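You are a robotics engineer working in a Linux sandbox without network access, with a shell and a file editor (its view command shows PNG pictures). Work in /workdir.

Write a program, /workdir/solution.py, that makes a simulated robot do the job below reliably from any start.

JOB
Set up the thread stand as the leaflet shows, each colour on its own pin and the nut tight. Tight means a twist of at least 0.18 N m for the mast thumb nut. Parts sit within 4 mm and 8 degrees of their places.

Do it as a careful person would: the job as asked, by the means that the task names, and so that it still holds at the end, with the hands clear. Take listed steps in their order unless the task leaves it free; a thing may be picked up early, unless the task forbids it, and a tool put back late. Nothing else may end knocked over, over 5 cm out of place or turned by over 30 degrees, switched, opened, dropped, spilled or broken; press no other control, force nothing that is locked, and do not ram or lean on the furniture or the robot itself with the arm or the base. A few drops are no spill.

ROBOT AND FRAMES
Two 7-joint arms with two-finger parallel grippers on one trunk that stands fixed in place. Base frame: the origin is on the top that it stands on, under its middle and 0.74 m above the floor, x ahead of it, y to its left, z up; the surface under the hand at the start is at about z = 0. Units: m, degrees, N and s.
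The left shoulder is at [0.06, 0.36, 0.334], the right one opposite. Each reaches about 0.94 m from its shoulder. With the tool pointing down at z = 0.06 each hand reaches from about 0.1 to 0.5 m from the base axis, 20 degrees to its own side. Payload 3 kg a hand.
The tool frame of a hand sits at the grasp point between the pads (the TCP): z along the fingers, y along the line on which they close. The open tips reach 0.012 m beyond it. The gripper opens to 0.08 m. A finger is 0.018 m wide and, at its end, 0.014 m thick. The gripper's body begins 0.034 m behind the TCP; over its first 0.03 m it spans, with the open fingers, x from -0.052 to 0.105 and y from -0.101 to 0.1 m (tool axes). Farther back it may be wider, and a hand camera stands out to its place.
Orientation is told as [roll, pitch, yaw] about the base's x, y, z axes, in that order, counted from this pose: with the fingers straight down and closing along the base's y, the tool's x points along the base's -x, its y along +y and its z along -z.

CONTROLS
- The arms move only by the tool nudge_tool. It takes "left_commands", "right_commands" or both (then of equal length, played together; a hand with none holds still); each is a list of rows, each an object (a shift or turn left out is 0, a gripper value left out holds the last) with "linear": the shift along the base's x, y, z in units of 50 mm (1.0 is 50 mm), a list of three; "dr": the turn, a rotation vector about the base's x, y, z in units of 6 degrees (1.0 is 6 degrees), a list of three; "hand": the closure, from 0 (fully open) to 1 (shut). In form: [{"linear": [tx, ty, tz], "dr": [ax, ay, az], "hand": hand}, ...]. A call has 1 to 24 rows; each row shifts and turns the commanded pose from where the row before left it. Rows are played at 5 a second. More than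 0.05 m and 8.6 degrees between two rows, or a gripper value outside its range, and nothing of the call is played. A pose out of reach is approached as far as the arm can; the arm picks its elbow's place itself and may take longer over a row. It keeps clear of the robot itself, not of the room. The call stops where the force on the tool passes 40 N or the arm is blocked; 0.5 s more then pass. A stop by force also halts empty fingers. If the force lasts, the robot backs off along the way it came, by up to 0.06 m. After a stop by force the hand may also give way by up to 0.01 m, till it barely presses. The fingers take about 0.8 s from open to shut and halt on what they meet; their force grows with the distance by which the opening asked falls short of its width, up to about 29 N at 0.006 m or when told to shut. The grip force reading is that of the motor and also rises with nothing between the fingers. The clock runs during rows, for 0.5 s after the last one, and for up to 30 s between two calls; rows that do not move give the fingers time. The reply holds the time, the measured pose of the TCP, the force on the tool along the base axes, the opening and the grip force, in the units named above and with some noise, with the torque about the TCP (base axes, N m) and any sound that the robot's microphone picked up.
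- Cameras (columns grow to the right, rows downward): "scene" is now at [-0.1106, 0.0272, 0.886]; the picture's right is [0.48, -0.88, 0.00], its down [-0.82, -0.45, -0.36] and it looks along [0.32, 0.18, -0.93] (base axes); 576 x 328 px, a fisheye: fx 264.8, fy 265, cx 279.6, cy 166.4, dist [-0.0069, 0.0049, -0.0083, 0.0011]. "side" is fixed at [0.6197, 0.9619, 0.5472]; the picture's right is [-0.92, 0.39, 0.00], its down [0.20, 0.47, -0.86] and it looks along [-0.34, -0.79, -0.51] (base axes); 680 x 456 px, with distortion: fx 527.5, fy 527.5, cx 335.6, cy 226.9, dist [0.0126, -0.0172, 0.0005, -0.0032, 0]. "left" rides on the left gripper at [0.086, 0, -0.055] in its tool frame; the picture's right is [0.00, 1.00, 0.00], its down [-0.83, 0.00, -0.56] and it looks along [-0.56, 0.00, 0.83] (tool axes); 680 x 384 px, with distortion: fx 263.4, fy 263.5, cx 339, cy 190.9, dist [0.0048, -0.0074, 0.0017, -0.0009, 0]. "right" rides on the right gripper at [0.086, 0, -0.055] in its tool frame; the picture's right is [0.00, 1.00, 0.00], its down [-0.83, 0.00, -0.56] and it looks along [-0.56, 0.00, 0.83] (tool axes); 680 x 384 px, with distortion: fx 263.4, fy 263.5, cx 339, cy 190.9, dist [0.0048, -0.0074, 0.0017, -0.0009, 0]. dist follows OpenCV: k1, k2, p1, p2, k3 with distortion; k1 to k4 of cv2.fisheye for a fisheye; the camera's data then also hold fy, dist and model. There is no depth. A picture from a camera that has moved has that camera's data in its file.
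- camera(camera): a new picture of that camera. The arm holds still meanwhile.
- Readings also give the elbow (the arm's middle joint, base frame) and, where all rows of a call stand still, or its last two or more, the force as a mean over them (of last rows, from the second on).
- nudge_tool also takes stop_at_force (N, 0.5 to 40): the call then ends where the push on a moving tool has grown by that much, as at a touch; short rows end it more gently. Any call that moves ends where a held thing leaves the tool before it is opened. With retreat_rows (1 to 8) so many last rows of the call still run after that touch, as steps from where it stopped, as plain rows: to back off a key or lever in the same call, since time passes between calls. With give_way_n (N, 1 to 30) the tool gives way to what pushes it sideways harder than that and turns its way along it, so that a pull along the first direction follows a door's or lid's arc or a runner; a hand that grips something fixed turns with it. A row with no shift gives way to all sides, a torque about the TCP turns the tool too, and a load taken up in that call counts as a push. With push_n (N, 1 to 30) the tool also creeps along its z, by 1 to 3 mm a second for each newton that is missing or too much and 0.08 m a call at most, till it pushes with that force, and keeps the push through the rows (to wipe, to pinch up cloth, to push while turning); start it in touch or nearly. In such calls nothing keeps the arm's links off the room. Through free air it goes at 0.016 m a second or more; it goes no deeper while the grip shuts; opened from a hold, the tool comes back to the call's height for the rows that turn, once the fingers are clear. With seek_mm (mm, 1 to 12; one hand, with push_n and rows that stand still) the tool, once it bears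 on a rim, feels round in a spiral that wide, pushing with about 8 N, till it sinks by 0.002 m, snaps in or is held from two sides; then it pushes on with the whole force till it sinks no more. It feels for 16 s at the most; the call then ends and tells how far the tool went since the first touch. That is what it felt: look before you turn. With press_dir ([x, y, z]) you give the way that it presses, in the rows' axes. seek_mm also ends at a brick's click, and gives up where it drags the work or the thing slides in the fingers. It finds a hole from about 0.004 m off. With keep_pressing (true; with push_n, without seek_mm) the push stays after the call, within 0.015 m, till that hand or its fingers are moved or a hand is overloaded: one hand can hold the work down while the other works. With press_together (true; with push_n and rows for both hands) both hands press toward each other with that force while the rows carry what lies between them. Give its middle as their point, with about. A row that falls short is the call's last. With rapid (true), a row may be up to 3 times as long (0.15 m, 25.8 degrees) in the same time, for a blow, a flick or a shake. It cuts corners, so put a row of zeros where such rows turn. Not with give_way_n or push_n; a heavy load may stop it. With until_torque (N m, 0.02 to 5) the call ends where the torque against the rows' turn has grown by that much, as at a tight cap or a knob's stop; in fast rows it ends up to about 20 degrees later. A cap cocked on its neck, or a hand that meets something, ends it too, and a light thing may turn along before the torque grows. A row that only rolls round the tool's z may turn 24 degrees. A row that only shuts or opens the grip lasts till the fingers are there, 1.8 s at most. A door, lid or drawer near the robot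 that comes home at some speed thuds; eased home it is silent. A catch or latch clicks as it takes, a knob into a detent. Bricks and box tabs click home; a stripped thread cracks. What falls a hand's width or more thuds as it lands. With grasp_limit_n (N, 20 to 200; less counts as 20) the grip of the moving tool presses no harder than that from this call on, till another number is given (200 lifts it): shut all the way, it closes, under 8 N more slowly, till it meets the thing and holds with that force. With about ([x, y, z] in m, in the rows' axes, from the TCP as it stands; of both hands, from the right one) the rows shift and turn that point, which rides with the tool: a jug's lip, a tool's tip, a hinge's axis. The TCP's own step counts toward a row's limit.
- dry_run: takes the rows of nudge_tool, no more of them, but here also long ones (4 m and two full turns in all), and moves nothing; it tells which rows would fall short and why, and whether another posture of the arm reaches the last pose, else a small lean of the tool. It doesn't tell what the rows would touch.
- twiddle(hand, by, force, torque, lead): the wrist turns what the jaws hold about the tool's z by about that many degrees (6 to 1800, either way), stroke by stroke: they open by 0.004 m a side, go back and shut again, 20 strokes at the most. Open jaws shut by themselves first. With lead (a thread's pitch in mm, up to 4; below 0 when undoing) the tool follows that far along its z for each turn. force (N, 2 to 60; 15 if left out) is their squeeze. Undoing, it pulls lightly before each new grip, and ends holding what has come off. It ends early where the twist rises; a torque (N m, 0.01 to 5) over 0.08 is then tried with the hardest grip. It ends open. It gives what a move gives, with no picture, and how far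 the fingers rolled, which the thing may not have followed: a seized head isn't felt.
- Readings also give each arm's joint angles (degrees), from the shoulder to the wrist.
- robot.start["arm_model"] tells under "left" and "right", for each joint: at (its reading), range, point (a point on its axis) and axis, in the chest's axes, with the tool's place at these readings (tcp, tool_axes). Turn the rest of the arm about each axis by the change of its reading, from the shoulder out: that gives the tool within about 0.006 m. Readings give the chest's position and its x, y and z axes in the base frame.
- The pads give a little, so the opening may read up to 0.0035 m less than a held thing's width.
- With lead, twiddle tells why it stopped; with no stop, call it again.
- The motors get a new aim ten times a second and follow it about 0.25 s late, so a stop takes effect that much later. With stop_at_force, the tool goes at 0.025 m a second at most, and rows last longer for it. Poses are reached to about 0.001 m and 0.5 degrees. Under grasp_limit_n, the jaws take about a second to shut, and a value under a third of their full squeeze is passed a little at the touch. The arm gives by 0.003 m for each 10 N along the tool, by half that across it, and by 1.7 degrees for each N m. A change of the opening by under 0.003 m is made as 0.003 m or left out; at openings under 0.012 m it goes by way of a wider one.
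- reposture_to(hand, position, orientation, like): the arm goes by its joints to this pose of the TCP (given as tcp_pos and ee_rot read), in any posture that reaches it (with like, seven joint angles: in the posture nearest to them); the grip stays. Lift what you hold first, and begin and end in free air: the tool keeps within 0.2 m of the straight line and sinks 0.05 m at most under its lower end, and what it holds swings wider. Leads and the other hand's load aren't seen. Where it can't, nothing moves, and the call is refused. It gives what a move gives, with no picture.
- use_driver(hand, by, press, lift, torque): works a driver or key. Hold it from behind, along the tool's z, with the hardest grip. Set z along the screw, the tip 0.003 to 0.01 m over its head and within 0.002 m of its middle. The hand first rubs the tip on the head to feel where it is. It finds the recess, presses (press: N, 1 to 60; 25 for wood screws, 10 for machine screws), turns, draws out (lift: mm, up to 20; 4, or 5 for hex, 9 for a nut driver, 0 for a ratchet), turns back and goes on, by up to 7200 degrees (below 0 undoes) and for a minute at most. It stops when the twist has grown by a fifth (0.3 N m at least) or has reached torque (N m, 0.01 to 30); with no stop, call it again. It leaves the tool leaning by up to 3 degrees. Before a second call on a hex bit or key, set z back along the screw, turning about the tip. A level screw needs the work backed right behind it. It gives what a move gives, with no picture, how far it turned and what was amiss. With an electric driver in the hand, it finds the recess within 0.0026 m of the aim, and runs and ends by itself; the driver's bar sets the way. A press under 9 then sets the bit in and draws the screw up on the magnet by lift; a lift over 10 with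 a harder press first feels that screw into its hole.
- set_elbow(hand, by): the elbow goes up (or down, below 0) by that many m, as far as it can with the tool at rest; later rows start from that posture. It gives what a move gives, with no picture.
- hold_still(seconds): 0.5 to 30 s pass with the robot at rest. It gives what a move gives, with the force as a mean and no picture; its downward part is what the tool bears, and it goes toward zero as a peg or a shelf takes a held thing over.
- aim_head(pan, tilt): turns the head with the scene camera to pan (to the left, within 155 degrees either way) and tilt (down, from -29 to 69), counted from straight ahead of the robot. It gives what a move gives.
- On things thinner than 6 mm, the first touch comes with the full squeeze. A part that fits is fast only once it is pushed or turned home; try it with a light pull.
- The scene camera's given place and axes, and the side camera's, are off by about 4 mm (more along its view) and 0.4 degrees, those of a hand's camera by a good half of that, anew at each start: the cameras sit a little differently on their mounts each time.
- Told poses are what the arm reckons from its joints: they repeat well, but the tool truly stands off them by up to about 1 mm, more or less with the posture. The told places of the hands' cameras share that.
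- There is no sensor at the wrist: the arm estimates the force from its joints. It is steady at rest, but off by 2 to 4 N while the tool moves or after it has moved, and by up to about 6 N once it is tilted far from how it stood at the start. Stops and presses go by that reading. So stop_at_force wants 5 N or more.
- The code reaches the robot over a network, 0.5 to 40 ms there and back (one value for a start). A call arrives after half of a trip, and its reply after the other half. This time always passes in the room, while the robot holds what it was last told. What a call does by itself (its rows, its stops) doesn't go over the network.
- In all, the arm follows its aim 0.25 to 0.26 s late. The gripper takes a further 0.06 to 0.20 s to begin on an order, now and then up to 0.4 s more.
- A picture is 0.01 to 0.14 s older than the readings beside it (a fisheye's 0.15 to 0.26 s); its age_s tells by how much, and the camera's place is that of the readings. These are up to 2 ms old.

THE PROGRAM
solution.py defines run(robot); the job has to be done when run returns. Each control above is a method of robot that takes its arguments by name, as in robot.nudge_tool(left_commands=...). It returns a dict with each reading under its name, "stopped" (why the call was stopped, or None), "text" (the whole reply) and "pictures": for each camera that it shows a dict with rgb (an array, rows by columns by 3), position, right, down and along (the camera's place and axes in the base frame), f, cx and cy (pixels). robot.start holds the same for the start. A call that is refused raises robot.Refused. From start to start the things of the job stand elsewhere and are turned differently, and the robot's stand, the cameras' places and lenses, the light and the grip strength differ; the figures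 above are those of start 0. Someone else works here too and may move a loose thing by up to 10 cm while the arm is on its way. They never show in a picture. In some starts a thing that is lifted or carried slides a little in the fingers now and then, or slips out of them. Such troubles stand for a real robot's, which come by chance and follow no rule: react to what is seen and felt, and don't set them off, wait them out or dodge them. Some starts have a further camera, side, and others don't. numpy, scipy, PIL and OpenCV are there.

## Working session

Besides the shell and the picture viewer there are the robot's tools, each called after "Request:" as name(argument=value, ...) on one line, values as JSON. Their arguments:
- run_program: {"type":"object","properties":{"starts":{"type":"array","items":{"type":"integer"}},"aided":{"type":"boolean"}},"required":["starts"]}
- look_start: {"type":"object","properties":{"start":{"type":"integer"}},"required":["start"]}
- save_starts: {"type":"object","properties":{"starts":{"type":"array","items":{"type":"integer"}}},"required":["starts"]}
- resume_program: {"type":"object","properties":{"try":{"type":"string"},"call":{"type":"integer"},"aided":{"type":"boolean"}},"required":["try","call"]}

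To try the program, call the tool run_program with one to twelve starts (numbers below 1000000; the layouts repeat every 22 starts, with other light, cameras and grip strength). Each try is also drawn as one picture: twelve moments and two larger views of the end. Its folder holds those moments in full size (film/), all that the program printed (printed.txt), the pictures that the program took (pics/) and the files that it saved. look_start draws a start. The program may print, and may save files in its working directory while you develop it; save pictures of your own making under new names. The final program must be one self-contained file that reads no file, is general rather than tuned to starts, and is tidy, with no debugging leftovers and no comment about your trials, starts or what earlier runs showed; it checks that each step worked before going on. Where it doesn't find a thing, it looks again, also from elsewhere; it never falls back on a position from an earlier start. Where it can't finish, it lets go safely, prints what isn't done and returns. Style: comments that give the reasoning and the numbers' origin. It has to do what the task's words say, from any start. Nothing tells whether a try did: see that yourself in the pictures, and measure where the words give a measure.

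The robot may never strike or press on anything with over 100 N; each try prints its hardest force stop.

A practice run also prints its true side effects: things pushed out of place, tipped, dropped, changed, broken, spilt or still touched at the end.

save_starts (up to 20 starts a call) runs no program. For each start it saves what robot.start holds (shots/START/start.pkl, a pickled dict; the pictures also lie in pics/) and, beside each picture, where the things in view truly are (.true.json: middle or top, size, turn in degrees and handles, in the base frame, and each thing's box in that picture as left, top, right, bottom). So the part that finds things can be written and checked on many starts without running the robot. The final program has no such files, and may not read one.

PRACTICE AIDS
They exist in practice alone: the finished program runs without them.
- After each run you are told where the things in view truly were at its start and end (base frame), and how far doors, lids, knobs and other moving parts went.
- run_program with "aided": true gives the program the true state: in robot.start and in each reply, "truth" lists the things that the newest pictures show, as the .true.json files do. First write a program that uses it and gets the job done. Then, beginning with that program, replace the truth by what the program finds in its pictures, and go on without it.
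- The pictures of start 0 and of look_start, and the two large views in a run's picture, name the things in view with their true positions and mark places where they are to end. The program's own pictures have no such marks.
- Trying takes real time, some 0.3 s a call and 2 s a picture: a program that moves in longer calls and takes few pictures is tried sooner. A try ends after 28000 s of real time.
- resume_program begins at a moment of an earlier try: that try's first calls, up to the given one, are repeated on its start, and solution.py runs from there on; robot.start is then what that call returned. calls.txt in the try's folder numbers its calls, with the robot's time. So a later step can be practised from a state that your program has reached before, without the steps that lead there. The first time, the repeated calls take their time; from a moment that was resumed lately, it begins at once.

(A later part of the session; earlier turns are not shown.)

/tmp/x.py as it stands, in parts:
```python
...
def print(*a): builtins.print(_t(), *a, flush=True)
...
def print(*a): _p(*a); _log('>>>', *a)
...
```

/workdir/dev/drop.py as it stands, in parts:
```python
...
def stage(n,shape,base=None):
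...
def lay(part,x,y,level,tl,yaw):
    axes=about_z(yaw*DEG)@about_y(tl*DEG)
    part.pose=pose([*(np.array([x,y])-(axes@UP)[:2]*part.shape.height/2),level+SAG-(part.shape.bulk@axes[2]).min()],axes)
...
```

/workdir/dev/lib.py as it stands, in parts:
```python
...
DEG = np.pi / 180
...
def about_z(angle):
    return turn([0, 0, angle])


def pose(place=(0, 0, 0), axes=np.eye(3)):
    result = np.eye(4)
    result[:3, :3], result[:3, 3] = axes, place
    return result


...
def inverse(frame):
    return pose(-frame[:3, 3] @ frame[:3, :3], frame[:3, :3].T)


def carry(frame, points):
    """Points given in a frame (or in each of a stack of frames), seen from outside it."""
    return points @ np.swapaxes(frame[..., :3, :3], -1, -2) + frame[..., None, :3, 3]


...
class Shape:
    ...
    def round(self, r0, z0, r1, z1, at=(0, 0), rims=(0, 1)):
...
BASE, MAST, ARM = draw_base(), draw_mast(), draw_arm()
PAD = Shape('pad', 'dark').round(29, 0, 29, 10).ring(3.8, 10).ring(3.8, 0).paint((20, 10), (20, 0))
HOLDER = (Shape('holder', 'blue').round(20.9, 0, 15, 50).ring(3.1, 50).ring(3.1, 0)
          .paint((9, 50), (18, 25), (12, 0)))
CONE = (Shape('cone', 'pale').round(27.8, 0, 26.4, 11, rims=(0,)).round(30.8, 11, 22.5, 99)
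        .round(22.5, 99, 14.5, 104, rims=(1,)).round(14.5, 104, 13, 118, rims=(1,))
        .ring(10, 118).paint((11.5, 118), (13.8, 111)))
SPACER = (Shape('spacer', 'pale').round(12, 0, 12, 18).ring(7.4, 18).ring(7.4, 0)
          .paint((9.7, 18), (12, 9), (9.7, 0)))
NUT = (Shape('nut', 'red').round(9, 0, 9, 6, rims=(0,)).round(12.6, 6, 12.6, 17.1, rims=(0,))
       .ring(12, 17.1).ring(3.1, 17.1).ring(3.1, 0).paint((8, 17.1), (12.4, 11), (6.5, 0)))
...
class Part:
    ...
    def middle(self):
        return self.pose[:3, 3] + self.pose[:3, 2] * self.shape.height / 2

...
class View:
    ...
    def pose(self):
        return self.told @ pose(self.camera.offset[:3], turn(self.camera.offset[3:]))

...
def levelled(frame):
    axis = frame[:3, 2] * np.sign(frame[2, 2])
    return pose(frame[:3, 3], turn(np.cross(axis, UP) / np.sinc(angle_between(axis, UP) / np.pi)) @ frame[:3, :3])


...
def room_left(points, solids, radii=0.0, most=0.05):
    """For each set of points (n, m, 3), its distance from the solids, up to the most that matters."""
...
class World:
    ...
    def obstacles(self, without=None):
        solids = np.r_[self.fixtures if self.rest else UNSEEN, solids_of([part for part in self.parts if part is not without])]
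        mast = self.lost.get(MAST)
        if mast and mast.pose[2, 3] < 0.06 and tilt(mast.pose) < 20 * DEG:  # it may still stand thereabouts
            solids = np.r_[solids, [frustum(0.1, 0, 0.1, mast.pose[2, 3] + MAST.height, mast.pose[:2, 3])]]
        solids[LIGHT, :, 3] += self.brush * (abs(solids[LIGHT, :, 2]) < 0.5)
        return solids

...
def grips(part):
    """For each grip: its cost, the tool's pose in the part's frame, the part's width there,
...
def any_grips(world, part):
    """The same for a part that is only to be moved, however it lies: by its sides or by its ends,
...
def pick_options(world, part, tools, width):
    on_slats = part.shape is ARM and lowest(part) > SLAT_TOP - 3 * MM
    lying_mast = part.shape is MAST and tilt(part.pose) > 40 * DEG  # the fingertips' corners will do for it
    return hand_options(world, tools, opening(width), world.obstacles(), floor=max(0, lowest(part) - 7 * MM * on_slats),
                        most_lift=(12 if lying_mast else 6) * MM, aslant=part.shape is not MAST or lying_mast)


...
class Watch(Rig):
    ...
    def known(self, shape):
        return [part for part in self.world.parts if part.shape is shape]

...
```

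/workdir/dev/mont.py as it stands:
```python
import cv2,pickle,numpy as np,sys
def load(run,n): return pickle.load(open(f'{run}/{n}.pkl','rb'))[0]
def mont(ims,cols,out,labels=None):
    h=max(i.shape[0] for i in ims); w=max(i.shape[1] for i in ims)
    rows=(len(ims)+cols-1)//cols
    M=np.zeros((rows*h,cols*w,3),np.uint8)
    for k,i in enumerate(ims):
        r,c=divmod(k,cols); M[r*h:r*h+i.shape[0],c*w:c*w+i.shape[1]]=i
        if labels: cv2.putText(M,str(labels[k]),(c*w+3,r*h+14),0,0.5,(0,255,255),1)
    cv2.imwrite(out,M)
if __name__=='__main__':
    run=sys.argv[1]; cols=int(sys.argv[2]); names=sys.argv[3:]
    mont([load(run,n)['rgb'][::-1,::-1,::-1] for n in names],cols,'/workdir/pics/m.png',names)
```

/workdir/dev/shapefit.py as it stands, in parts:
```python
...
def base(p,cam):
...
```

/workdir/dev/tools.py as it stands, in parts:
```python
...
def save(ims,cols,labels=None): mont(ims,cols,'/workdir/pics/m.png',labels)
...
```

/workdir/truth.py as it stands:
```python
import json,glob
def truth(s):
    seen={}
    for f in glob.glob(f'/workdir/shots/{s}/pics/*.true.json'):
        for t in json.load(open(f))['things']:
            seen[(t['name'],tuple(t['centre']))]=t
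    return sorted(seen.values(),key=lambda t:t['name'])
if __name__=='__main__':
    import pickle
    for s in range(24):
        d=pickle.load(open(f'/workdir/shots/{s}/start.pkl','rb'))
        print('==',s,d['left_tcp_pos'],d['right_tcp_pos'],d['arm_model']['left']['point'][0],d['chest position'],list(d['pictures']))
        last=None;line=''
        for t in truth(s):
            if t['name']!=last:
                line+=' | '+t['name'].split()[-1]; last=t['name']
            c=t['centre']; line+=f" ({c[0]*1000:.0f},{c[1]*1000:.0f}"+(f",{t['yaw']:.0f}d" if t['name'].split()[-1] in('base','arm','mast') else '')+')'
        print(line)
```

View /workdir/pics/m.png

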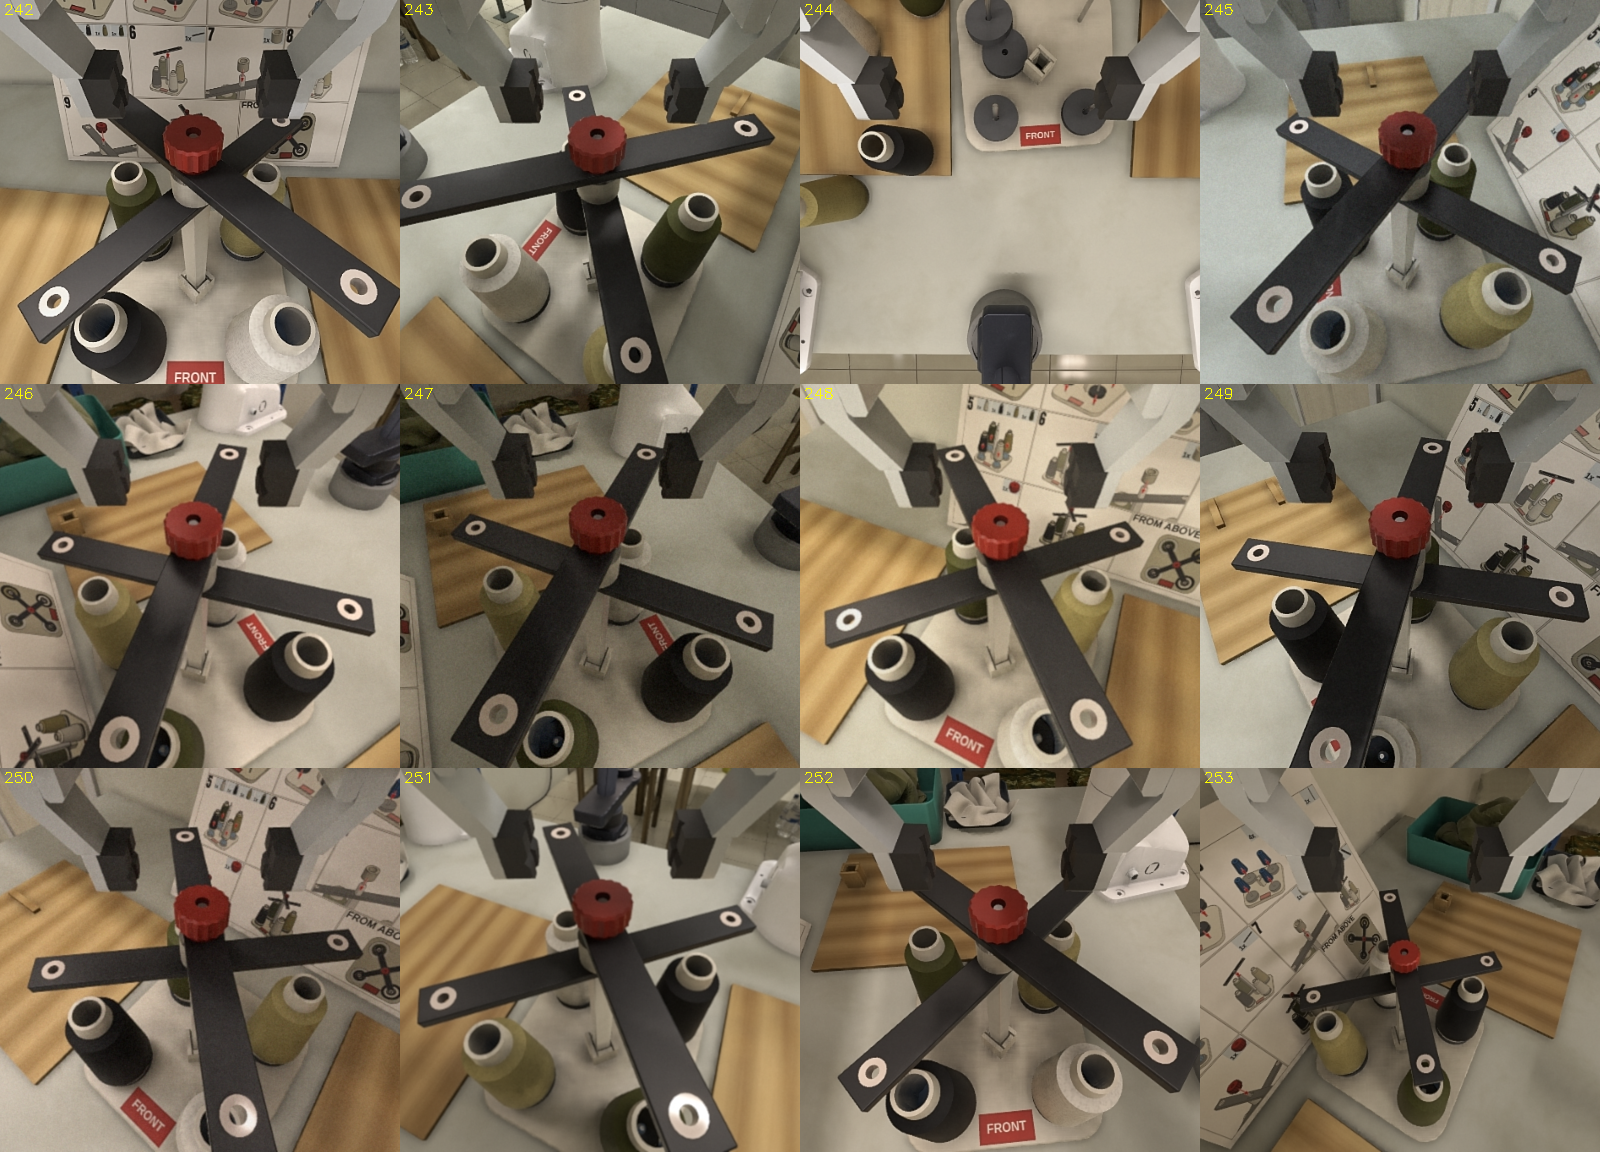

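View /workdir/runs/051_start244/film.png

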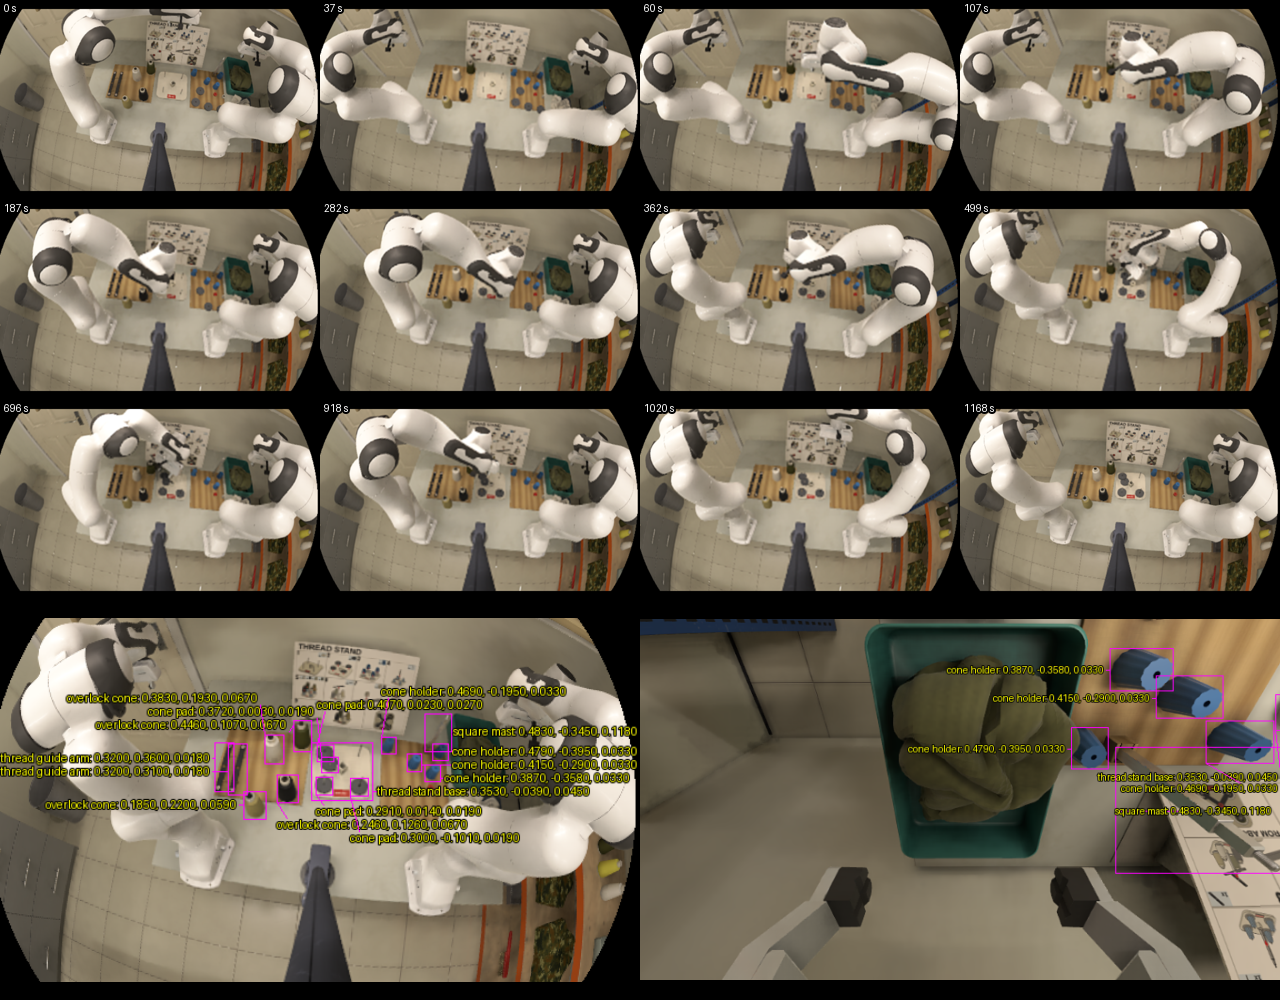

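```bash
cd /workdir/dev; cat offl.py drop.py; grep -n "hold_still" ../runs/051_start244/calls.txt | head; ls ../runs/051_start244/pics | grep png | sed -n 30,75p | tr '\n' ' '; cat src/6_room.py | sed -n 1,150p
```

```text
from tools import *
def offline(name,n):
    r=Run(name)
    j=job_at(r,n);j.hand='left';j.tried=Counter()
    j.parked={}
    for h in HANDS:
        side=1 if h=='left' else -1
        arm=j.world.arms[h]
        q,_=arm.postures_for(pose([.46,side*.64,.28],TOOL_DOWN)[None])
        j.parked[h]=q[np.argmin(arm.strain(q))]
    j.posture=lambda hand:j.parked[hand]
    return r,j
def postures(r):
    f=open(r.dir+'/postures.pkl','rb');P_=[]
    try:
        while True: P_.append(pickle.load(f))
    except EOFError: pass
    return P_

eul=lambda T:Rotation.from_matrix(T[:3,:3]@TOOL_DOWN).as_euler('xyz',degrees=True).round()
def show(j,pl):
    if not pl: return None
    P=Planner(j.world,pl.hand,j.parked[other_hand(pl.hand)],pl.part);st=P.stances(pl.takes,hand_points(.069)[::5],0)
    out=[pl.hand,desc(pl.part),round(pl.cost,1),pl.seat.name if pl.seat else np.array(pl.goals[0])[:3,3]*1e3,'brush',j.world.brush]
    for s in st[:3]:
        k=pl.takes[s[1]];q,_=P.arm.solve(s[2][None],k.tool,rounds=12)
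        out+=['\n    ',eul(k.tool),k.slant,k.tool[:3,3]*1e3,np.degrees(q[0]).round(),(j.world.self_room(pl.hand,q,P.idle)[:,0]*1e3).round()]
    return ' '.join(map(str,out))
def repark(j):
    for h in HANDS:
        side=1 if h=='left' else -1
        tools=[pose([x,side*y,z],TOOL_DOWN) for x,y in BERTHS for z in (.28,.32)];cloud=hand_points(.08)
        free=np.flatnonzero(room_left(carry(np.array(tools),cloud),np.r_[j.world.obstacles(),LOOSE[None]])>ROOMY)
        o=[Option(.4*k,tools[i],UP) for k,i in enumerate(free)]
        st=Planner(j.world,h,j.parked[other_hand(h)]).stances(o,cloud,0);j.parked[h]=st[0][2]
        print('park',h,o[st[0][1]].tool[:3,3]*1e3,np.degrees(st[0][2]).round())
"""Offline states for recovery planning: stage(layout, shape) = job just before the last part of that shape goes on."""
from offl import *
import json
from truth import truth
def stage(n,shape,base=None):
    st=pickle.load(open(f'/workdir/shots/{n%22}/start.pkl','rb'))
    j=Job.__new__(Job);j.world=World(st);j.steps=leaflet();j.seats=[a for b in j.steps for a in b];j.tried=Counter();j.load=None;j.hand='left'
    j.cameras={h:Camera() for h in HANDS}
    j.world.parts=[Part(SH[a],p) for a,p in pickle.load(open(f'/tmp/lay{n%22}.pkl','rb')) if a!='mast']
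    m=[t for t in truth(n%22) if 'mast' in t['name']][0];mast=Part(MAST,pose([*m['centre'][:2],.009],about_z(m['yaw']*DEG+np.pi/2)))
    j.world.parts.append(mast);j.world.furnish(mast)
    for p in j.world.parts:
        p.score=1
        if tilt(p.pose)<14*DEG: p.pose=levelled(p.pose)
    j.parked={}
    for h in HANDS:
        side=1 if h=='left' else -1;arm=j.world.arms[h]
        q,_=arm.postures_for(pose([.46,side*.64,.28],TOOL_DOWN)[None]);j.parked[h]=q[np.argmin(arm.strain(q))]
    j.posture=lambda hand:j.parked[hand]
    last=[s for s in j.seats if s.shape is shape][0 if shape is ARM else -1]
    for s in j.seats[:j.seats.index(last)]:
        s.part=j.loose(s.shape)[0];s.part.pose=j.place_of(s)
    return j,j.loose(shape)[0],last
def lay(part,x,y,level,tl,yaw):
    axes=about_z(yaw*DEG)@about_y(tl*DEG)
    part.pose=pose([*(np.array([x,y])-(axes@UP)[:2]*part.shape.height/2),level+SAG-(part.shape.bulk@axes[2]).min()],axes)
def pview(run,name,cam=None,gap=.08):
    d=glob.glob(f'/workdir/runs/{run}*')[0]+'/pics/'+name;p=json.load(open(d+'.json'));p['rgb']=cv2.imread(d+'.png')[...,::-1].copy()
    told=pose(p['position'],turn(turn_of(np.c_[p['right'],p['down'],p['along']])))
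    return View(p,cam or Camera(),told@inverse(MOUNT),gap)
def fallen(seed):
    """A random rest pose after a slip: half of them rolled up against something."""
    g=np.random.default_rng(seed);shape=[HOLDER,CONE,NUT,SPACER,CONE,HOLDER,PAD,ARM,MAST,NUT][seed%10];n=int(g.integers(22))
    j,p,seat=stage(n,shape);w=j.world;base=j.known(BASE)[0];rest=w.rest.pose[:2,3]
    solids=np.r_[w.obstacles(p),w.body];plate=base.solids()[:1]
    def level(x,y):
        pt=np.array([[x,y,.004]])
        return .014 if inside(pt,plate)[0] else .008 if inside(pt,w.floors[1:])[0] or (y>rest[1]+.43 and -.275<x-rest[0]<.01) else 0
    def free(): return room_left(carry(p.pose[None],p.shape.bulk),solids)[0]>0 and room_left(carry(p.pose[None],p.shape.bulk),w.floors)[0]>-.001
    for _ in range(500):
        a=p0=p.middle[:2] if _==0 else p0
        x,y=a+g.random()*(base.pose[:2,3]-a)+g.normal(0,.05,2)
        tl={PAD:0,ARM:0,NUT:g.choice([90,90,180,0]),SPACER:g.choice([90,90,0]),MAST:90}.get(shape,FALLEN.get(shape,[0])[0]);yaw=g.uniform(0,360)
        lay(p,x,y,level(x,y),tl,yaw)
        if not free(): continue
        if tl and tl<170 and shape is not MAST:
            d=np.array([-np.sin(yaw*DEG),np.cos(yaw*DEG)])*g.choice([-1,1])*.002
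            for _ in range(int(g.exponential(.12)/.002)):
                keep=p.pose;lv=level(x+d[0],y+d[1])
                if lv>level(x,y): break
                lay(p,x+d[0],y+d[1],lv,tl,yaw)
                if room_left(carry(p.pose[None],p.shape.bulk),solids)[0]<=0: p.pose=keep;break
                x,y=x+d[0],y+d[1]
        if x>0.05 and y>rest[1]-.28: return j,p,seat,n
    return fallen(seed+10000)
def where(j,p): 
    b=j.known(BASE)[0];return f"{p.shape.name} mid {(p.middle*1e3).round()} tilt {tilt(p.pose)/DEG:.0f} axis {np.degrees(np.arctan2(*p.pose[1::-1,0 if p.shape is ARM else 2])):.0f} | rel rest {((p.middle-j.world.rest.pose[:3,3])[:2]*1e3).round()} rel base {((p.middle-b.pose[:3,3])[:2]*1e3).round()}"
165:165 314.2 s hold_still
210:210 409.4 s hold_still
474:474 903.7 s hold_still
100_right.png 108_left.png 112_left.png 118_left.png 122_left.png 132_left.png 137_left.png 144_left.png 150_left.png 154_left.png 164_left.png 168_left.png 175_left.png 181_left.png 184_left.png 208_right.png 212_right.png 215_right.png 221_right.png 225_right.png 235_right.png 240_right.png 248_right.png 252_right.png 256_right.png 267_left.png 278_right.png 288_left.png 299_right.png 303_right.png 313_left.png 316_left.png 320_left.png 333_right.png 337_right.png 348_left.png 352_left.png 363_right.png 368_right.png 372_right.png 376_right.png 384_right.png 388_right.png 395_right.png 401_right.png 404_right.png # ----------------------------------------------------------------- workplace

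FAR = 3.0
TABLE_TOP = box([-FAR, -FAR, -1], [FAR, FAR, 0])
# Until the mast has been found, all of this space counts as taken: up to the mast's top on the
# table, the leaflet and the wall behind it, the shelf and lamp overhead, and the racking on the right.
UNSEEN = np.array([box([0.2, -FAR, 0], [FAR, FAR, 0.23]), box([0, -FAR, 0], [FAR, FAR, 0.13]),
                   box([0.6, -FAR, 0], [FAR, FAR, 0.26]), box([0.7, -FAR, 0], [FAR, FAR, FAR]),
                   box([0.275, -FAR, 0.71], [FAR, FAR, FAR]), box([0.275, 0.44, 0.645], [FAR, FAR, FAR]),
                   box([0.3, -FAR, 0.672], [FAR, FAR, FAR]), box([-FAR, -FAR, 0], [0.37, -0.66, FAR])])
# The workplace's furniture, measured from the foot of the mast's rest, which is built into it.
BOARD, WALL = (-0.275, 0.033, -0.078, 0.17), 0.257
FURNITURE = np.array([
    box([-0.121, -0.30, 0], [0.18, -0.099, 0.082]),  # the bin of cloths, with its round corner
    box([-0.141, -0.30, 0], [0, -0.119, 0.082]),
    frustum(0.021, 0, 0.021, 0.082, (-0.121, -0.119)),
    box([-0.284, -0.305, 0], [-0.14, -0.147, 0.029]),  # the dish with the pressing cloth
    placed(box([-0.003, 0.08, -0.1], [0.3, 0.53, 0.325]), pose([0.06, 0, 0], about_y(30 * DEG))),  # the leaflet
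    box([WALL, -FAR, 0], [FAR, FAR, FAR]),
    box([-0.13, -0.18, 0.672], [-0.04, 0.79, FAR]),  # the lamp under the shelf
    box([-0.16, -FAR, 0.71], [FAR, FAR, FAR]),  # the shelf, and the brackets at its ends
    box([-0.16, 0.90, 0.645], [FAR, 0.95, FAR]), box([-0.16, -0.65, 0.645], [FAR, -0.60, FAR])])
LIGHT = slice(0, 4)  # of these, the bin and the dish stand loose
# The cloths heap over the rims of bin and dish. They are soft, but they blind a camera.
CLOTHS = np.array([box([-0.13, -0.29, 0], [0.17, -0.11, 0.16]), box([-0.275, -0.29, 0], [-0.15, -0.122, 0.05])])

# Anything loose may have been moved since it was last seen, so the hands cross above all of it.
LOOSE_TOP = BOARD_TOP + CONE.height
LOOSE = box([-FAR, -FAR, -1], [FAR, FAR, LOOSE_TOP])
SNUG, ROOMY = 2.5 * MM, 20 * MM  # the least room for the hand: going straight up or down, and across
# About how near the controller lets the balls come: to their own arm's trunk, to the other arm's
# trunk, to the rest of that arm, and to the robot's body.
MARGINS = (32 * MM, 10 * MM, 35 * MM, 28 * MM)
WRIST_BERTH = 0.25  # and it keeps a wrist's centre this far from the other shoulder's


def room_left(points, solids, radii=0.0, most=0.05):
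    """For each set of points (n, m, 3), its distance from the solids, up to the most that matters."""
    result = np.full(len(points), most)
    for index, cloud in enumerate(points):
        middle = (cloud.min(axis=0) + cloud.max(axis=0)) / 2
        size = np.sqrt(((cloud - middle) ** 2).sum(axis=1).max()) + np.max(radii) + most
        near = solids[plane_distances(middle[None], solids)[0].max(axis=1) < size]
        if len(near):
            planes = near.swapaxes(0, 1).reshape(-1, 4).astype(np.float32)
            gaps = (planes[:, :3] @ cloud.T.astype(np.float32) + planes[:, 3:]).reshape(SIDES + 2, len(near), -1)
            result[index] = min(most, (gaps.max(axis=0).min(axis=0) - radii).min())
    return result


def ball_gaps(balls, radii, others, other_radii):
    apart = np.linalg.norm(balls[:, :, None] - others[:, None], axis=-1)
    return (apart - radii[:, None] - other_radii).min(axis=(1, 2))


class World:
    """What stands where, and what room that leaves the arms."""

    def __init__(self, start):
        chest = pose(start['chest position'], np.array(start['chest axes']).T)
        self.arms = {hand: Arm(start['arm_model'][hand], chest) for hand in HANDS}
        self.parts, self.rest, self.screens, self.lost = [], None, [], {}
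        self.fixtures, self.floors, self.cloths = NO_SOLIDS, TABLE_TOP[None], NO_SOLIDS
        self.margins, self.brush = np.array(MARGINS), 0.0
        # The robot's still parts: the post of its head, which leans back, and the arms' feet.
        post = pose([-0.03, 0, 0.05], about_y(-9 * DEG))
        self.body = [frustum(0.05, 0, 0.05, 0.09, (-0.03, 0)), placed(frustum(0.025, 0, 0.025, 0.95), post),
                     box([-0.16, -0.07, 0.03], [-0.03, 0.07, 0.09]), box([-0.25, -0.08, 0.82], [-0.06, 0.08, 1])]
        for arm in self.arms.values():
            foot = pose([*arm.shoulder[:2], 0])
            self.body += [placed(frustum(0.078, 0, 0.06, 0.14), foot),
                          placed(box([-0.155, -0.095, 0], [-0.02, 0.095, 0.07]), foot)]
        self.body = np.array(self.body)

    def furnish(self, mast):
        foot = pose([*mast.pose[:2, 3], 0])
        self.rest = Part(RACK, shifted(foot, UP * BOARD_TOP))
        self.screens = [self.rest, Part(BIN, shifted(foot, [0.02, -0.2, 0]))]
        racking = box([-FAR, -FAR, 0], [foot[0, 3] - 0.12, min(-0.66, foot[1, 3] - 0.30), FAR])
        self.fixtures = np.r_[placed(FURNITURE, foot), self.rest.solids(), [racking]]
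        board = box([BOARD[0], BOARD[2], -1], [BOARD[1], BOARD[3], BOARD_TOP])
        self.floors, self.cloths = np.array([TABLE_TOP, placed(board, foot)]), placed(CLOTHS, foot)

    def forget(self, part):
        self.parts.remove(part)
        self.lost[part.shape] = part

    def obstacles(self, without=None):
        solids = np.r_[self.fixtures if self.rest else UNSEEN, solids_of([part for part in self.parts if part is not without])]
        mast = self.lost.get(MAST)
        if mast and mast.pose[2, 3] < 0.06 and tilt(mast.pose) < 20 * DEG:  # it may still stand thereabouts
            solids = np.r_[solids, [frustum(0.1, 0, 0.1, mast.pose[2, 3] + MAST.height, mast.pose[:2, 3])]]
        solids[LIGHT, :, 3] += self.brush * (abs(solids[LIGHT, :, 2]) < 0.5)
        return solids

    def levels(self, point, reach=0.015):
        """The heights on which a loose part may rest, within reach of a point."""
        spots = np.r_[Shape.corners(reach, reach, 4 * MM, point[:2]), [[*point[:2], 4 * MM]]]
        plate = solids_of([part for part in self.parts if part.shape is BASE])
        on_plate, on_board, levels = inside(spots, plate), inside(spots, self.floors[1:]), set()
        if on_plate.any():
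            tops = [part.pose[2, 3] + part.shape.height for part in self.parts
                    if part.shape is not MAST and part.pose[2, 3] > 0.012 and inside(part.pose[None, :3, 3] * [1, 1, 0], plate)]
            levels |= {PLATE_TOP * MM} | {np.mean([top for top in tops if abs(top - other) < 5 * MM]) - SAG for other in tops}
        if on_board.any():
            levels.add(BOARD_TOP)
        if not (on_plate | on_board).all():  # the left board isn't mapped; it begins beyond the base
            levels |= {0} if self.rest and point[1] < self.rest.pose[1, 3] + 0.36 else {0, BOARD_TOP, SLAT_TOP}
        return np.array(sorted(levels)) + SAG

    def self_room(self, hand, postures, idle):
        """The room to spare to each part of the robot; idle is the other arm's posture."""
        balls, others = self.arms[hand].balls(postures), self.arms[other_hand(hand)].balls(idle[None])
        off_shoulder = np.linalg.norm(balls[:, WRIST_CENTRE] - self.arms[other_hand(hand)].shoulder, axis=1) - WRIST_BERTH
        return np.array([ball_gaps(balls[:, WRIST], RADII[WRIST], balls[:, TRUNK], RADII[TRUNK]),
                         np.minimum(ball_gaps(balls[:, MOVING], RADII[MOVING], others[:, TRUNK], RADII[TRUNK]), off_shoulder),
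                         ball_gaps(balls[:, MOVING], RADII[MOVING], others[:, TRUNK.stop:], RADII[TRUNK.stop:]),
                         room_left(balls[:, LINKS.start:], self.body, RADII[LINKS.start:], 0.08)]) - self.margins[:, None]

    def shun(self, hand, postures, idle):
        """The controller has kept the arm from these postures: widen the margin that is tightest there."""
        rooms = self.self_room(hand, postures, idle).min(axis=1)
        if rooms.min() < 0.03:
            self.margins[rooms.argmin()] += max(0, rooms.min()) + 3 * MM


def other_hand(hand):
    return HANDS[hand == 'left']


# --------------------------------------------------------------------- paths

STEP = 0.03  # a row's length in free air, for 0.15 m/s
# The most that each joint turns in one move by the joints: over so little, the robot goes straight.
STRIDE = np.radians([30, 30, 30, 30, 45, 45, 90])


def leg(start, end, step=STEP):
    swing = np.linalg.norm(turn_of(end[:3, :3] @ start[:3, :3].T))
    count = int(np.ceil(max(distance(start, end) / step, swing / (7.5 * DEG), 1)))
    return np.array([between(start, end, share) for share in np.arange(1, count + 1) / count])


def strides(start, end, share=1.0):
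    count = int(np.ceil(abs((end - start) / STRIDE).max() / share + 1e-6))
    return np.linspace(start, end, count + 1)[1:]


def at_height(frame, z):
    return shifted(frame, UP * (z - frame[2, 3]))
```

```bash
cd /workdir/dev; export OMP_NUM_THREADS=1 PYTHONPATH=$PYTHONPATH:.; sed -n 150,190p ../runs/051_start244/calls.txt | tr '\n' ';'; python3 - <<'EOF'
from tools import *
ims=[];labs=[]
for n in '164_left 168_left 175_left 181_left 184_left 208_right 212_right 221_right 235_right 248_right 256_right 267_left'.split():
    im=cv2.imread(f'/workdir/runs/051_start244/pics/{n}.png')[::-1,::-1]; ims.append(np.ascontiguousarray(im[:, 140:540])); labs.append(n)
save(ims,4,labs)
EOF
```

```text
150 282.9 s reposture_to;151 284.4 s reposture_to;152 284.4 s dry_run;153 284.4 s camera;154 289.4 s nudge_tool;155 294.3 s nudge_tool;156 294.3 s camera;157 296.6 s nudge_tool;158 298.6 s nudge_tool;159 304.9 s nudge_tool;160 307.1 s reposture_to;161 308.9 s reposture_to;162 311.2 s reposture_to;163 311.2 s dry_run;164 312.5 s nudge_tool;165 314.2 s hold_still;166 315.9 s nudge_tool;167 317.4 s reposture_to;168 318.8 s reposture_to;169 320.7 s reposture_to;170 323.1 s reposture_to;171 325.9 s reposture_to;172 327.9 s reposture_to;173 329.4 s reposture_to;174 330.9 s reposture_to;175 332.3 s reposture_to;176 333.9 s reposture_to;177 333.9 s camera;178 335.3 s reposture_to;179 336.6 s reposture_to;180 337.9 s reposture_to;181 337.9 s camera;182 340.0 s reposture_to;183 342.1 s reposture_to;184 342.1 s camera;185 362.0 s nudge_tool;186 364.2 s reposture_to;187 366.2 s reposture_to;188 366.2 s dry_run;189 366.2 s camera;190 371.2 s nudge_tool;
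```

View /workdir/pics/m.png

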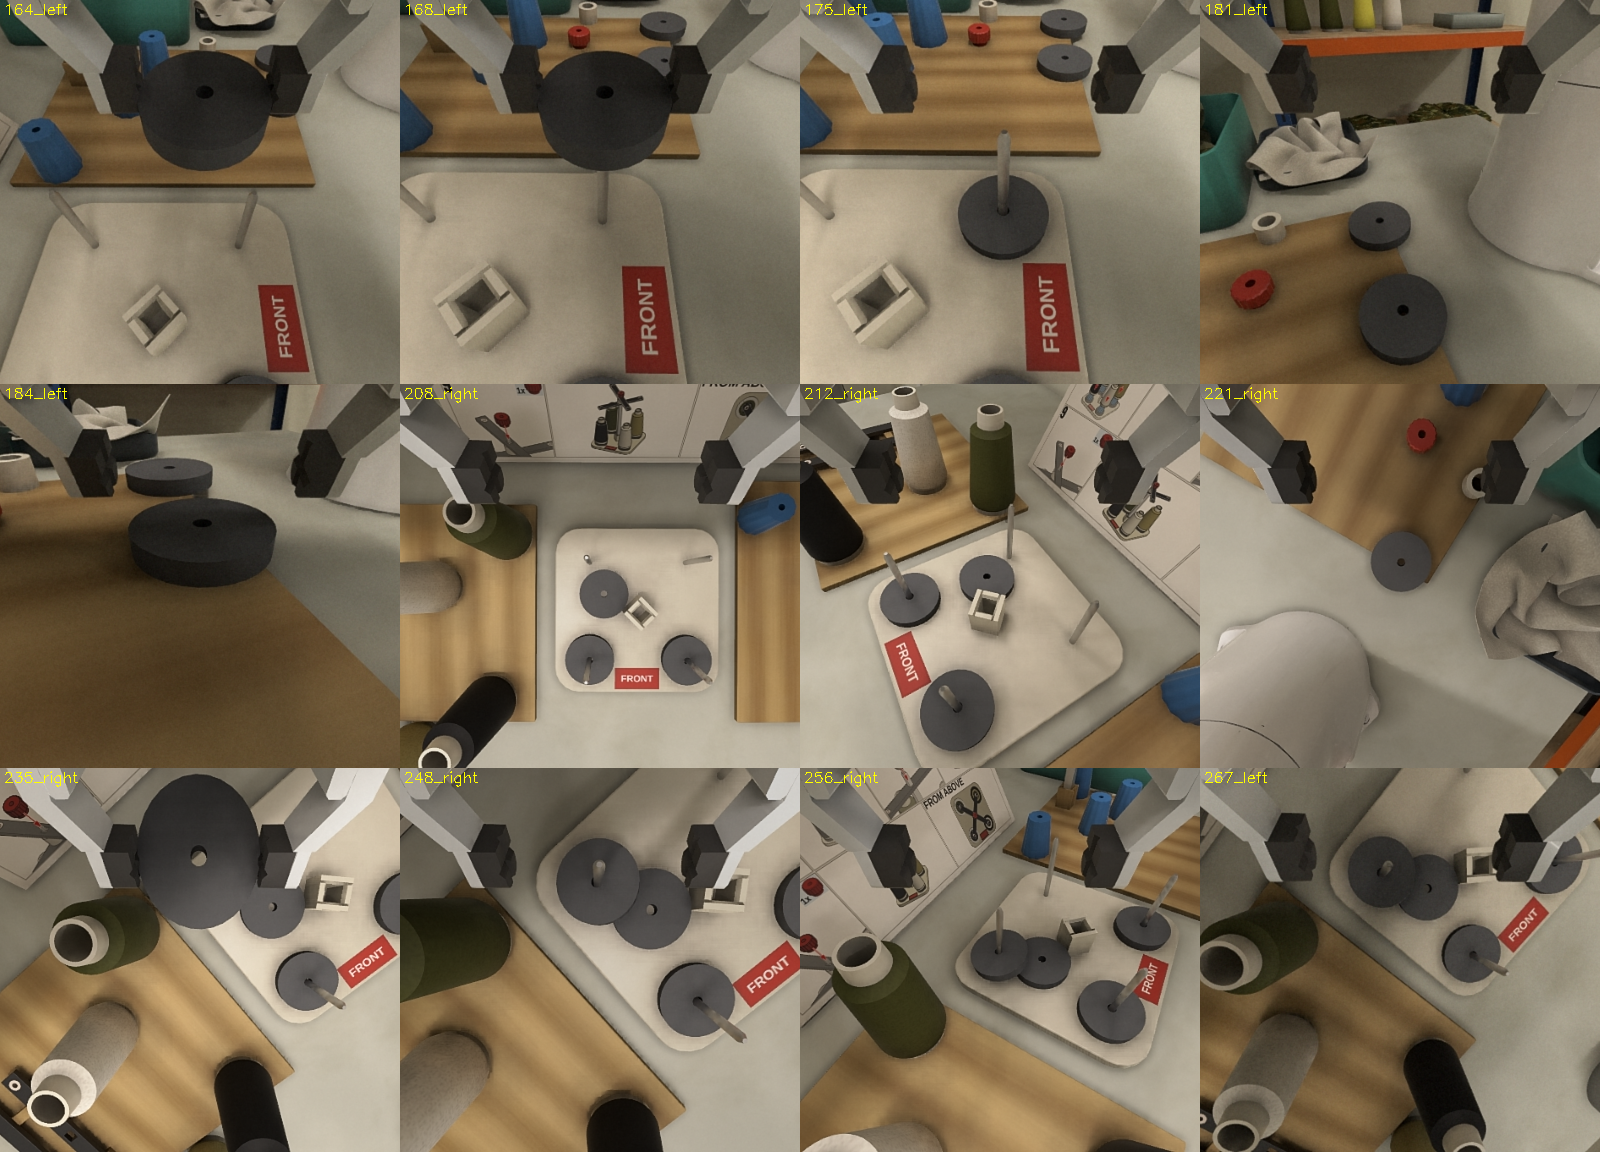

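```bash
cd /workdir/dev; cat chain.py; sed -n 150,255p src/6_room.py; grep -n "def hand_points" -B12 -A25 src/5_arm.py; ls /tmp/lay*.pkl | wc -l; nproc
```

```text
"""Whole recovery chain offline: choose -> apply -> choose ... until a direct plan."""
from drop import *
def cases():
    for seed in map(int,sys.argv[1:]):
        if seed==-1: j,p,seat=stage(232,HOLDER);lay(p,.715,-.2735,0,97,0);yield seed,j,p,seat,12
        elif seed==-2: j,p,seat=stage(235,CONE);lay(p,.520,.366,0,95,-84.3);yield seed,j,p,seat,15
        elif seed==-3: j,p,seat=stage(240,NUT);r=j.world.rest.pose[:2,3];lay(p,r[0]-.2,r[1]-.115,0,180,0);yield seed,j,p,seat,20
        else: j,p,seat,n=fallen(seed);yield seed,j,p,seat,n
for seed,j,p,seat,n in cases():
    t=time.process_time();line=where(j,p);out=[]
    for step in range(7):
        try: plan=j.choose([seat])
        except (Mishap,Unfinished) as e: out.append('NOWAY');break
        j.tried[plan.way]+=1
        P_=Planner(j.world,plan.hand,j.parked[other_hand(plan.hand)],plan.part)
        st=P_.stances(plan.takes,hand_points(.08)[::5],0)
        tool=plan.takes[st[0][1]].tool if st else plan.takes[0].tool
        out.append(f'{plan.part.shape.name[:3]}{plan.hand[0].upper()} c{plan.cost:.1f} b{j.world.brush*1e3:.0f} w{plan.width*1e3:.0f} e{eul(tool)}')
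        if plan.seat: out.append('DONE');break
        part=plan.part;hold=centred(part.shape,inverse(part.pose)@tool)
        opts=place_options(j.world,part,plan.goals,hold,plan.width,LET_FALL,plan.tips)
        cloud=np.r_[hand_points(plan.width)[::5],carry(inverse(hold),part.shape.bulk)]
        st=P_.stances(opts,cloud,0)
        if not st: out.append('NOPUT');break
        part.pose=opts[st[0][1]].tool@inverse(hold)
        if tilt(part.pose)<30*DEG: part.pose=levelled(part.pose)
        elif 100*DEG<tilt(part.pose)<130*DEG: a=part.pose[:3,2];lay(part,*part.middle[:2],0,FALLEN[part.shape][0],np.degrees(np.arctan2(a[1],a[0])))
        part.pose=shifted(part.pose,UP*(lowest(Part(part.shape,plan.goals[0]))+SAG-lowest(part)))
        out[-1]+=f' ->t{tilt(part.pose)/DEG:.0f}'
    print(seed,'L',n,line,f'{time.process_time()-t:.0f}s\n     ',' | '.join(out),flush=True)
    return shifted(frame, UP * (z - frame[2, 3]))


# A pose that the tool might take. It comes down to it along slant, whose z is 1.
Option = namedtuple('Option', 'cost tool slant')


def station(option, cloud, level):
    """The pose on the way to an option at which the cloud is clear of the level and of all that might be loose."""
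    rise = max(level, LOOSE_TOP) + ROOMY + 2 * MM - carry(option.tool, cloud)[:, 2].min()
    return shifted(option.tool, option.slant * max(0, rise))


class Planner:
    """Plans for one hand while the other arm stands still."""

    def __init__(self, world, hand, idle, without=None):
        self.world, self.hand, self.idle = world, hand, idle
        self.arm, self.solids = world.arms[hand], world.obstacles(without)

    def room(self, postures, leeway=0.0):
        """The room to spare round the links, with some leeway toward the robot's own parts."""
        outer = room_left(self.arm.balls(postures)[:, LINKS], np.r_[self.solids, self.world.floors], RADII[LINKS])
        return np.minimum(outer - 5 * MM, self.world.self_room(self.hand, postures, self.idle).min(axis=0) + leeway)

    def stances(self, options, cloud, level, enough=40):
        """The ways to hold one of the options, coming down to it from its station.

        Each is (cost, the option's index, the posture at the station); the cheapest come first.
        """
        if not options:
            return []
        tools = np.array([option.tool for option in options])
        tops = np.array([station(option, cloud, level) for option in options])
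        postures, which = self.arm.postures_for(tools)
        costs, found = np.array([option.cost for option in options])[which] + self.arm.strain(postures), []
        for batch in np.array_split(np.argsort(costs), len(costs) // 50 + 1):
            room = np.ones(len(batch))
            for share in (0, 0.25, 0.5, 0.75, 1):
                if len(batch):
                    goals = (tools + share * (tops - tools))[which[batch]]
                    postures[batch], reached = self.arm.solve(postures[batch], goals, rounds=3 if share else 0)
                    room = np.minimum(room, self.room(postures[batch], leeway=2.5 * self.world.brush * (1 - share)))
                    batch, room = batch[reached & (room > 0)], room[reached & (room > 0)]
            found += zip(costs[batch] + 2 * ramp(room, 0.02, 0), which[batch], postures[batch])
            if len(found) >= enough:
                break
        return sorted(found, key=lambda stance: stance[0])

    def way_out(self, posture, tool, cloud):
        """The posture and pose straight above these where the hand has room to cross, or the most it can get."""
        least = min(0.0, self.room(posture[None])[0] - 2 * MM)
        snug = min(SNUG, room_left(carry(tool[None], cloud), self.solids)[0] - MM)
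        best = self.lacking_room(posture[None], cloud).sum(), posture, tool
        while best[0] < 0 and tool[2, 3] < 0.45:
            tool = shifted(tool, UP * 0.015)
            after, reached = self.arm.solve(posture[None], tool, rounds=6, to_spare=0)
            if (not reached[0] or abs(after - posture).max() > 25 * DEG or self.room(after)[0] < least
                    or room_left(carry(tool[None], cloud), self.solids)[0] < snug):
                break
            posture, room = after[0], self.lacking_room(after, cloud).sum()
            if room > best[0] + MM or room == 0:
                best = room, posture, tool
        return best[1:]

    def lacking_room(self, postures, cloud):
        """For each posture, the room that is lacking (as 0 or less) round the links, round the hand,
        and over what might be loose. The fingers have to point below the level."""
        tools = self.arm.tools(postures)
        points = carry(tools, cloud[::3])
        rooms = np.c_[self.room(postures), room_left(points, self.solids) - ROOMY, points[..., 2].min(axis=1) - LOOSE_TOP - ROOMY]
        return np.where(tools[:, 2, 2, None] < -0.2, np.minimum(rooms, 0), -1)

    def route(self, start, goal, cloud, straight=True):
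        """Postures a stride apart that lead to the goal, or None. The straight way is tried first, if
        at all, and then ways over postures that are scattered about it, ever more widely."""
        ends = np.array([start, goal])
        lacking = self.lacking_room(ends, cloud)
        spacing = 0.04 if lacking[:, 1].any() else 0.1  # of a stride: the hand can't pass through a thing unnoticed

        def free(postures):  # an end that lacks room may be left, as long as that room grows
            nearness = ramp(cdist(postures / STRIDE, ends / STRIDE), 1.5, 0)
            return (self.lacking_room(postures, cloud) >= ((lacking - 2 * MM) * nearness[..., None]).min(axis=1)).all(axis=1)

        chance = np.random.default_rng()
        for spread in (0, 0.5, 1.0, 1.5)[not straight:]:
            nodes = start + chance.random((250 if spread else 0, 1)) * (goal - start)
            nodes = np.clip(nodes + spread * STRIDE * chance.normal(size=nodes.shape), *self.arm.limits + [[0.1], [-0.1]])
            nodes = np.r_[ends, nodes[free(nodes)]] if spread else ends
            lengths, checked = cdist(nodes / STRIDE, nodes / STRIDE) ** 1.5 + 1, set()
            for _ in range(60):
                before = dijkstra(lengths, indices=1, return_predecessors=True)[1]
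                if before[0] < 0:
                    break
                hops = [(0, before[0])]
                while hops[-1][1] != 1:
                    hops.append((hops[-1][1], before[hops[-1][1]]))
                for a, b in set(hops) - checked:
                    checked.add((a, b))
                    if not free(strides(nodes[a], nodes[b], spacing)).all():
                        lengths[a, b] = lengths[b, a] = 0
                if all(lengths[hop] for hop in hops):
                    return np.concatenate([strides(nodes[a], nodes[b]) for a, b in hops])
        return None


31-    return np.r_[fine[fine[:, 2] == high[2]], coarse[walls & (coarse[:, 2] < high[2])]]
32-
33-
34-# The palm, its hub, the rear block, the camera's strut and the camera, as felt against a pin, plus
35-# 2 mm. The points are too close for a pin to pass between.
36-BODY = np.r_[shell((-.022, -.102, -.095), (.022, .102, -.034), .007),
37-             shell((-.032, -.035, -.11), (.032, .035, -.05), .009),
38-             shell((-.054, -.022, -.095), (-.034, .022, -.043), .009),
39-             shell((.034, -.012, -.095), (.074, .012, -.068), .009),
40-             shell((.074, -.02, -.09), (.106, .02, -.053), .009)]
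41-
42-
43:def hand_points(gap):
44-    finger = np.array([(x, gap / 2 + share * (0.0171 - 0.26 * z), z) for x in (-.0095, 0, .0095)
45-                       for share in (0, 0.5, 1) for z in np.linspace(-0.034, 0.012, 7)])
46-    return np.r_[finger, finger * [1, -1, 1], BODY]
47-
48-
49-class Arm:
50-    """The kinematics of an arm. Postures are arrays (n, 7), with the same signs for both arms."""
51-
52-    def __init__(self, model, chest):
53-        points, axes = carry(chest, np.array(model['point'])), unit(np.array(model['axis'])) @ chest[:3, :3].T
54-        self.set_axes(points, axes)
55-        links = self.links(-np.radians([model['at']]))[0]
56-        axes = np.einsum('jab,jb->ja', links[:, :3, :3], axes)
57-        self.signs = np.where(axes[:, 2] < -0.9, -1, 1)  # one arm counts its rolling joints the other way
58-        self.set_axes(carry(links, points[:, None])[:, 0], axes * self.signs[:, None])
59-        self.limits = np.sort(np.radians(model['range']) * self.signs[:, None], axis=1).T
60-        tool = pose(model['tcp'], turn(turn_of(np.array(model['tool_axes']).T)))
61-        self.tool = links[-1] @ chest @ tool
62-        self.shoulder = np.r_[self.points[0, :2], self.points[1, 2]]
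63-        self.carriers = np.r_[LINK_BALLS[:, 0], np.full(len(HAND_BALLS), 6)].astype(int)
64-        self.centres = np.r_[LINK_BALLS[:, 1:4] + self.shoulder, carry(self.tool, HAND_BALLS[:, :3])]
65-
66-    def set_axes(self, points, axes):
67-        self.points, self.axes = points, axes
68-        self.screws = np.zeros((7, 4, 4))
22
2
```

```bash
cd /workdir/dev; export OMP_NUM_THREADS=1 PYTHONPATH=$PYTHONPATH:.; cat >> drop.py <<'EOF'
def on_plate(seed,shape,tl,seated=None):
    """A random rest pose on the base plate, with so many parts of its step already seated."""
    g=np.random.default_rng(seed);n=int(g.integers(22));j,p,seat=stage(n,shape);w=j.world;base=j.known(BASE)[0]
    step=next(st for st in j.steps if seat in st);k=int(g.integers(len(step))) if seated is None else seated
    homes=[q for a,q in pickle.load(open(f'/tmp/lay{n}.pkl','rb')) if a==shape.name]
    for s,home in list(zip(step,homes))[k:-1]: s.part.pose=levelled(home);s.part=None
    solids=w.obstacles(p)
    for _ in range(3000):
        x,y=carry(base.pose,np.r_[g.uniform(-.097,.097,2),0][None])[0,:2]
        lay(p,x,y,.014,tl,g.uniform(0,360))
        dense=np.concatenate([p.shape.bulk*[f,f,1] for f in (1,.8,.6,.4,.2)])
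        dense=np.concatenate([dense@about_z(a*DEG).T for a in (0,7.5,15,22.5)])
        if room_left(carry(p.pose[None],dense),solids)[0]>0: return j,p,step[k],n
EOF
cat > cover.py <<'EOF'
from drop import *
for name in sys.argv[1:]:
    shape,tl={'pad':(PAD,0),'holder':(HOLDER,97),'hup':(HOLDER,0),'nut':(NUT,90),'nup':(NUT,0),'spacer':(SPACER,90),'cone':(CONE,95)}[name]
    out=[];t=time.time()
    for seed in range(30):
        c=on_plate(seed,shape,tl)
        if not c: continue
        j,p,seat,n=c;loc=(carry(inverse(j.known(BASE)[0].pose),p.middle[None])[0,:2]*1e3).round().astype(int).tolist()
        a=any(pick_options(j.world,p,tools,width) for _,_,width,tools in grips(p))
        b=a or bool(any_grips(j.world,p))
        out.append((a,b,loc))
    print(name,len(out),'plain',sum(o[0] for o in out),'any',sum(o[1] for o in out),'none at',[o[2] for o in out if not o[1]],'%.0fs'%(time.time()-t),flush=True)
EOF
python3 cover.py pad holder hup > /tmp/c1 & python3 cover.py nut nup spacer cone > /tmp/c2; wait; cat /tmp/c1 /tmp/c2
```

```text
pad 30 plain 30 any 30 none at [] 2s
holder 30 plain 7 any 30 none at [] 80s
hup 30 plain 30 any 30 none at [] 4s
nut 30 plain 0 any 5 none at [[45, 8], [-37, -15], [12, -68], [-79, -13], [60, 3], [-30, -25], [22, -88], [95, -35], [-41, 20], [2, -71], [33, 2], [42, -6], [14, -69], [-13, -79], [-66, 11], [8, -37], [-8, -73], [21, 41], [-8, 95], [-16, -29], [-89, -33], [-17, -24], [61, 9], [-10, 29], [-23, -92]] 14s
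nup 30 plain 1 any 6 none at [[45, 8], [-37, -15], [12, -68], [-79, -13], [60, 3], [95, 26], [22, -88], [95, -35], [-3, -84], [2, -71], [33, 2], [27, 9], [14, -69], [-13, -79], [-66, 11], [8, -37], [-8, -73], [21, 41], [-16, -29], [41, -17], [-17, -24], [61, 9], [-10, 29], [87, 6]] 32s
spacer 30 plain 0 any 4 none at [[45, 8], [-37, -15], [12, -68], [-79, -13], [60, 3], [-30, -25], [22, -88], [95, -35], [-41, 20], [2, -71], [33, 2], [42, -6], [14, -69], [-13, -79], [-66, 11], [8, -37], [-8, -73], [21, 41], [-8, 95], [-16, -29], [-89, -33], [-17, -24], [61, 9], [-10, 29], [87, 6], [-23, -92]] 12s
cone 30 plain 13 any 30 none at [] 49s
```

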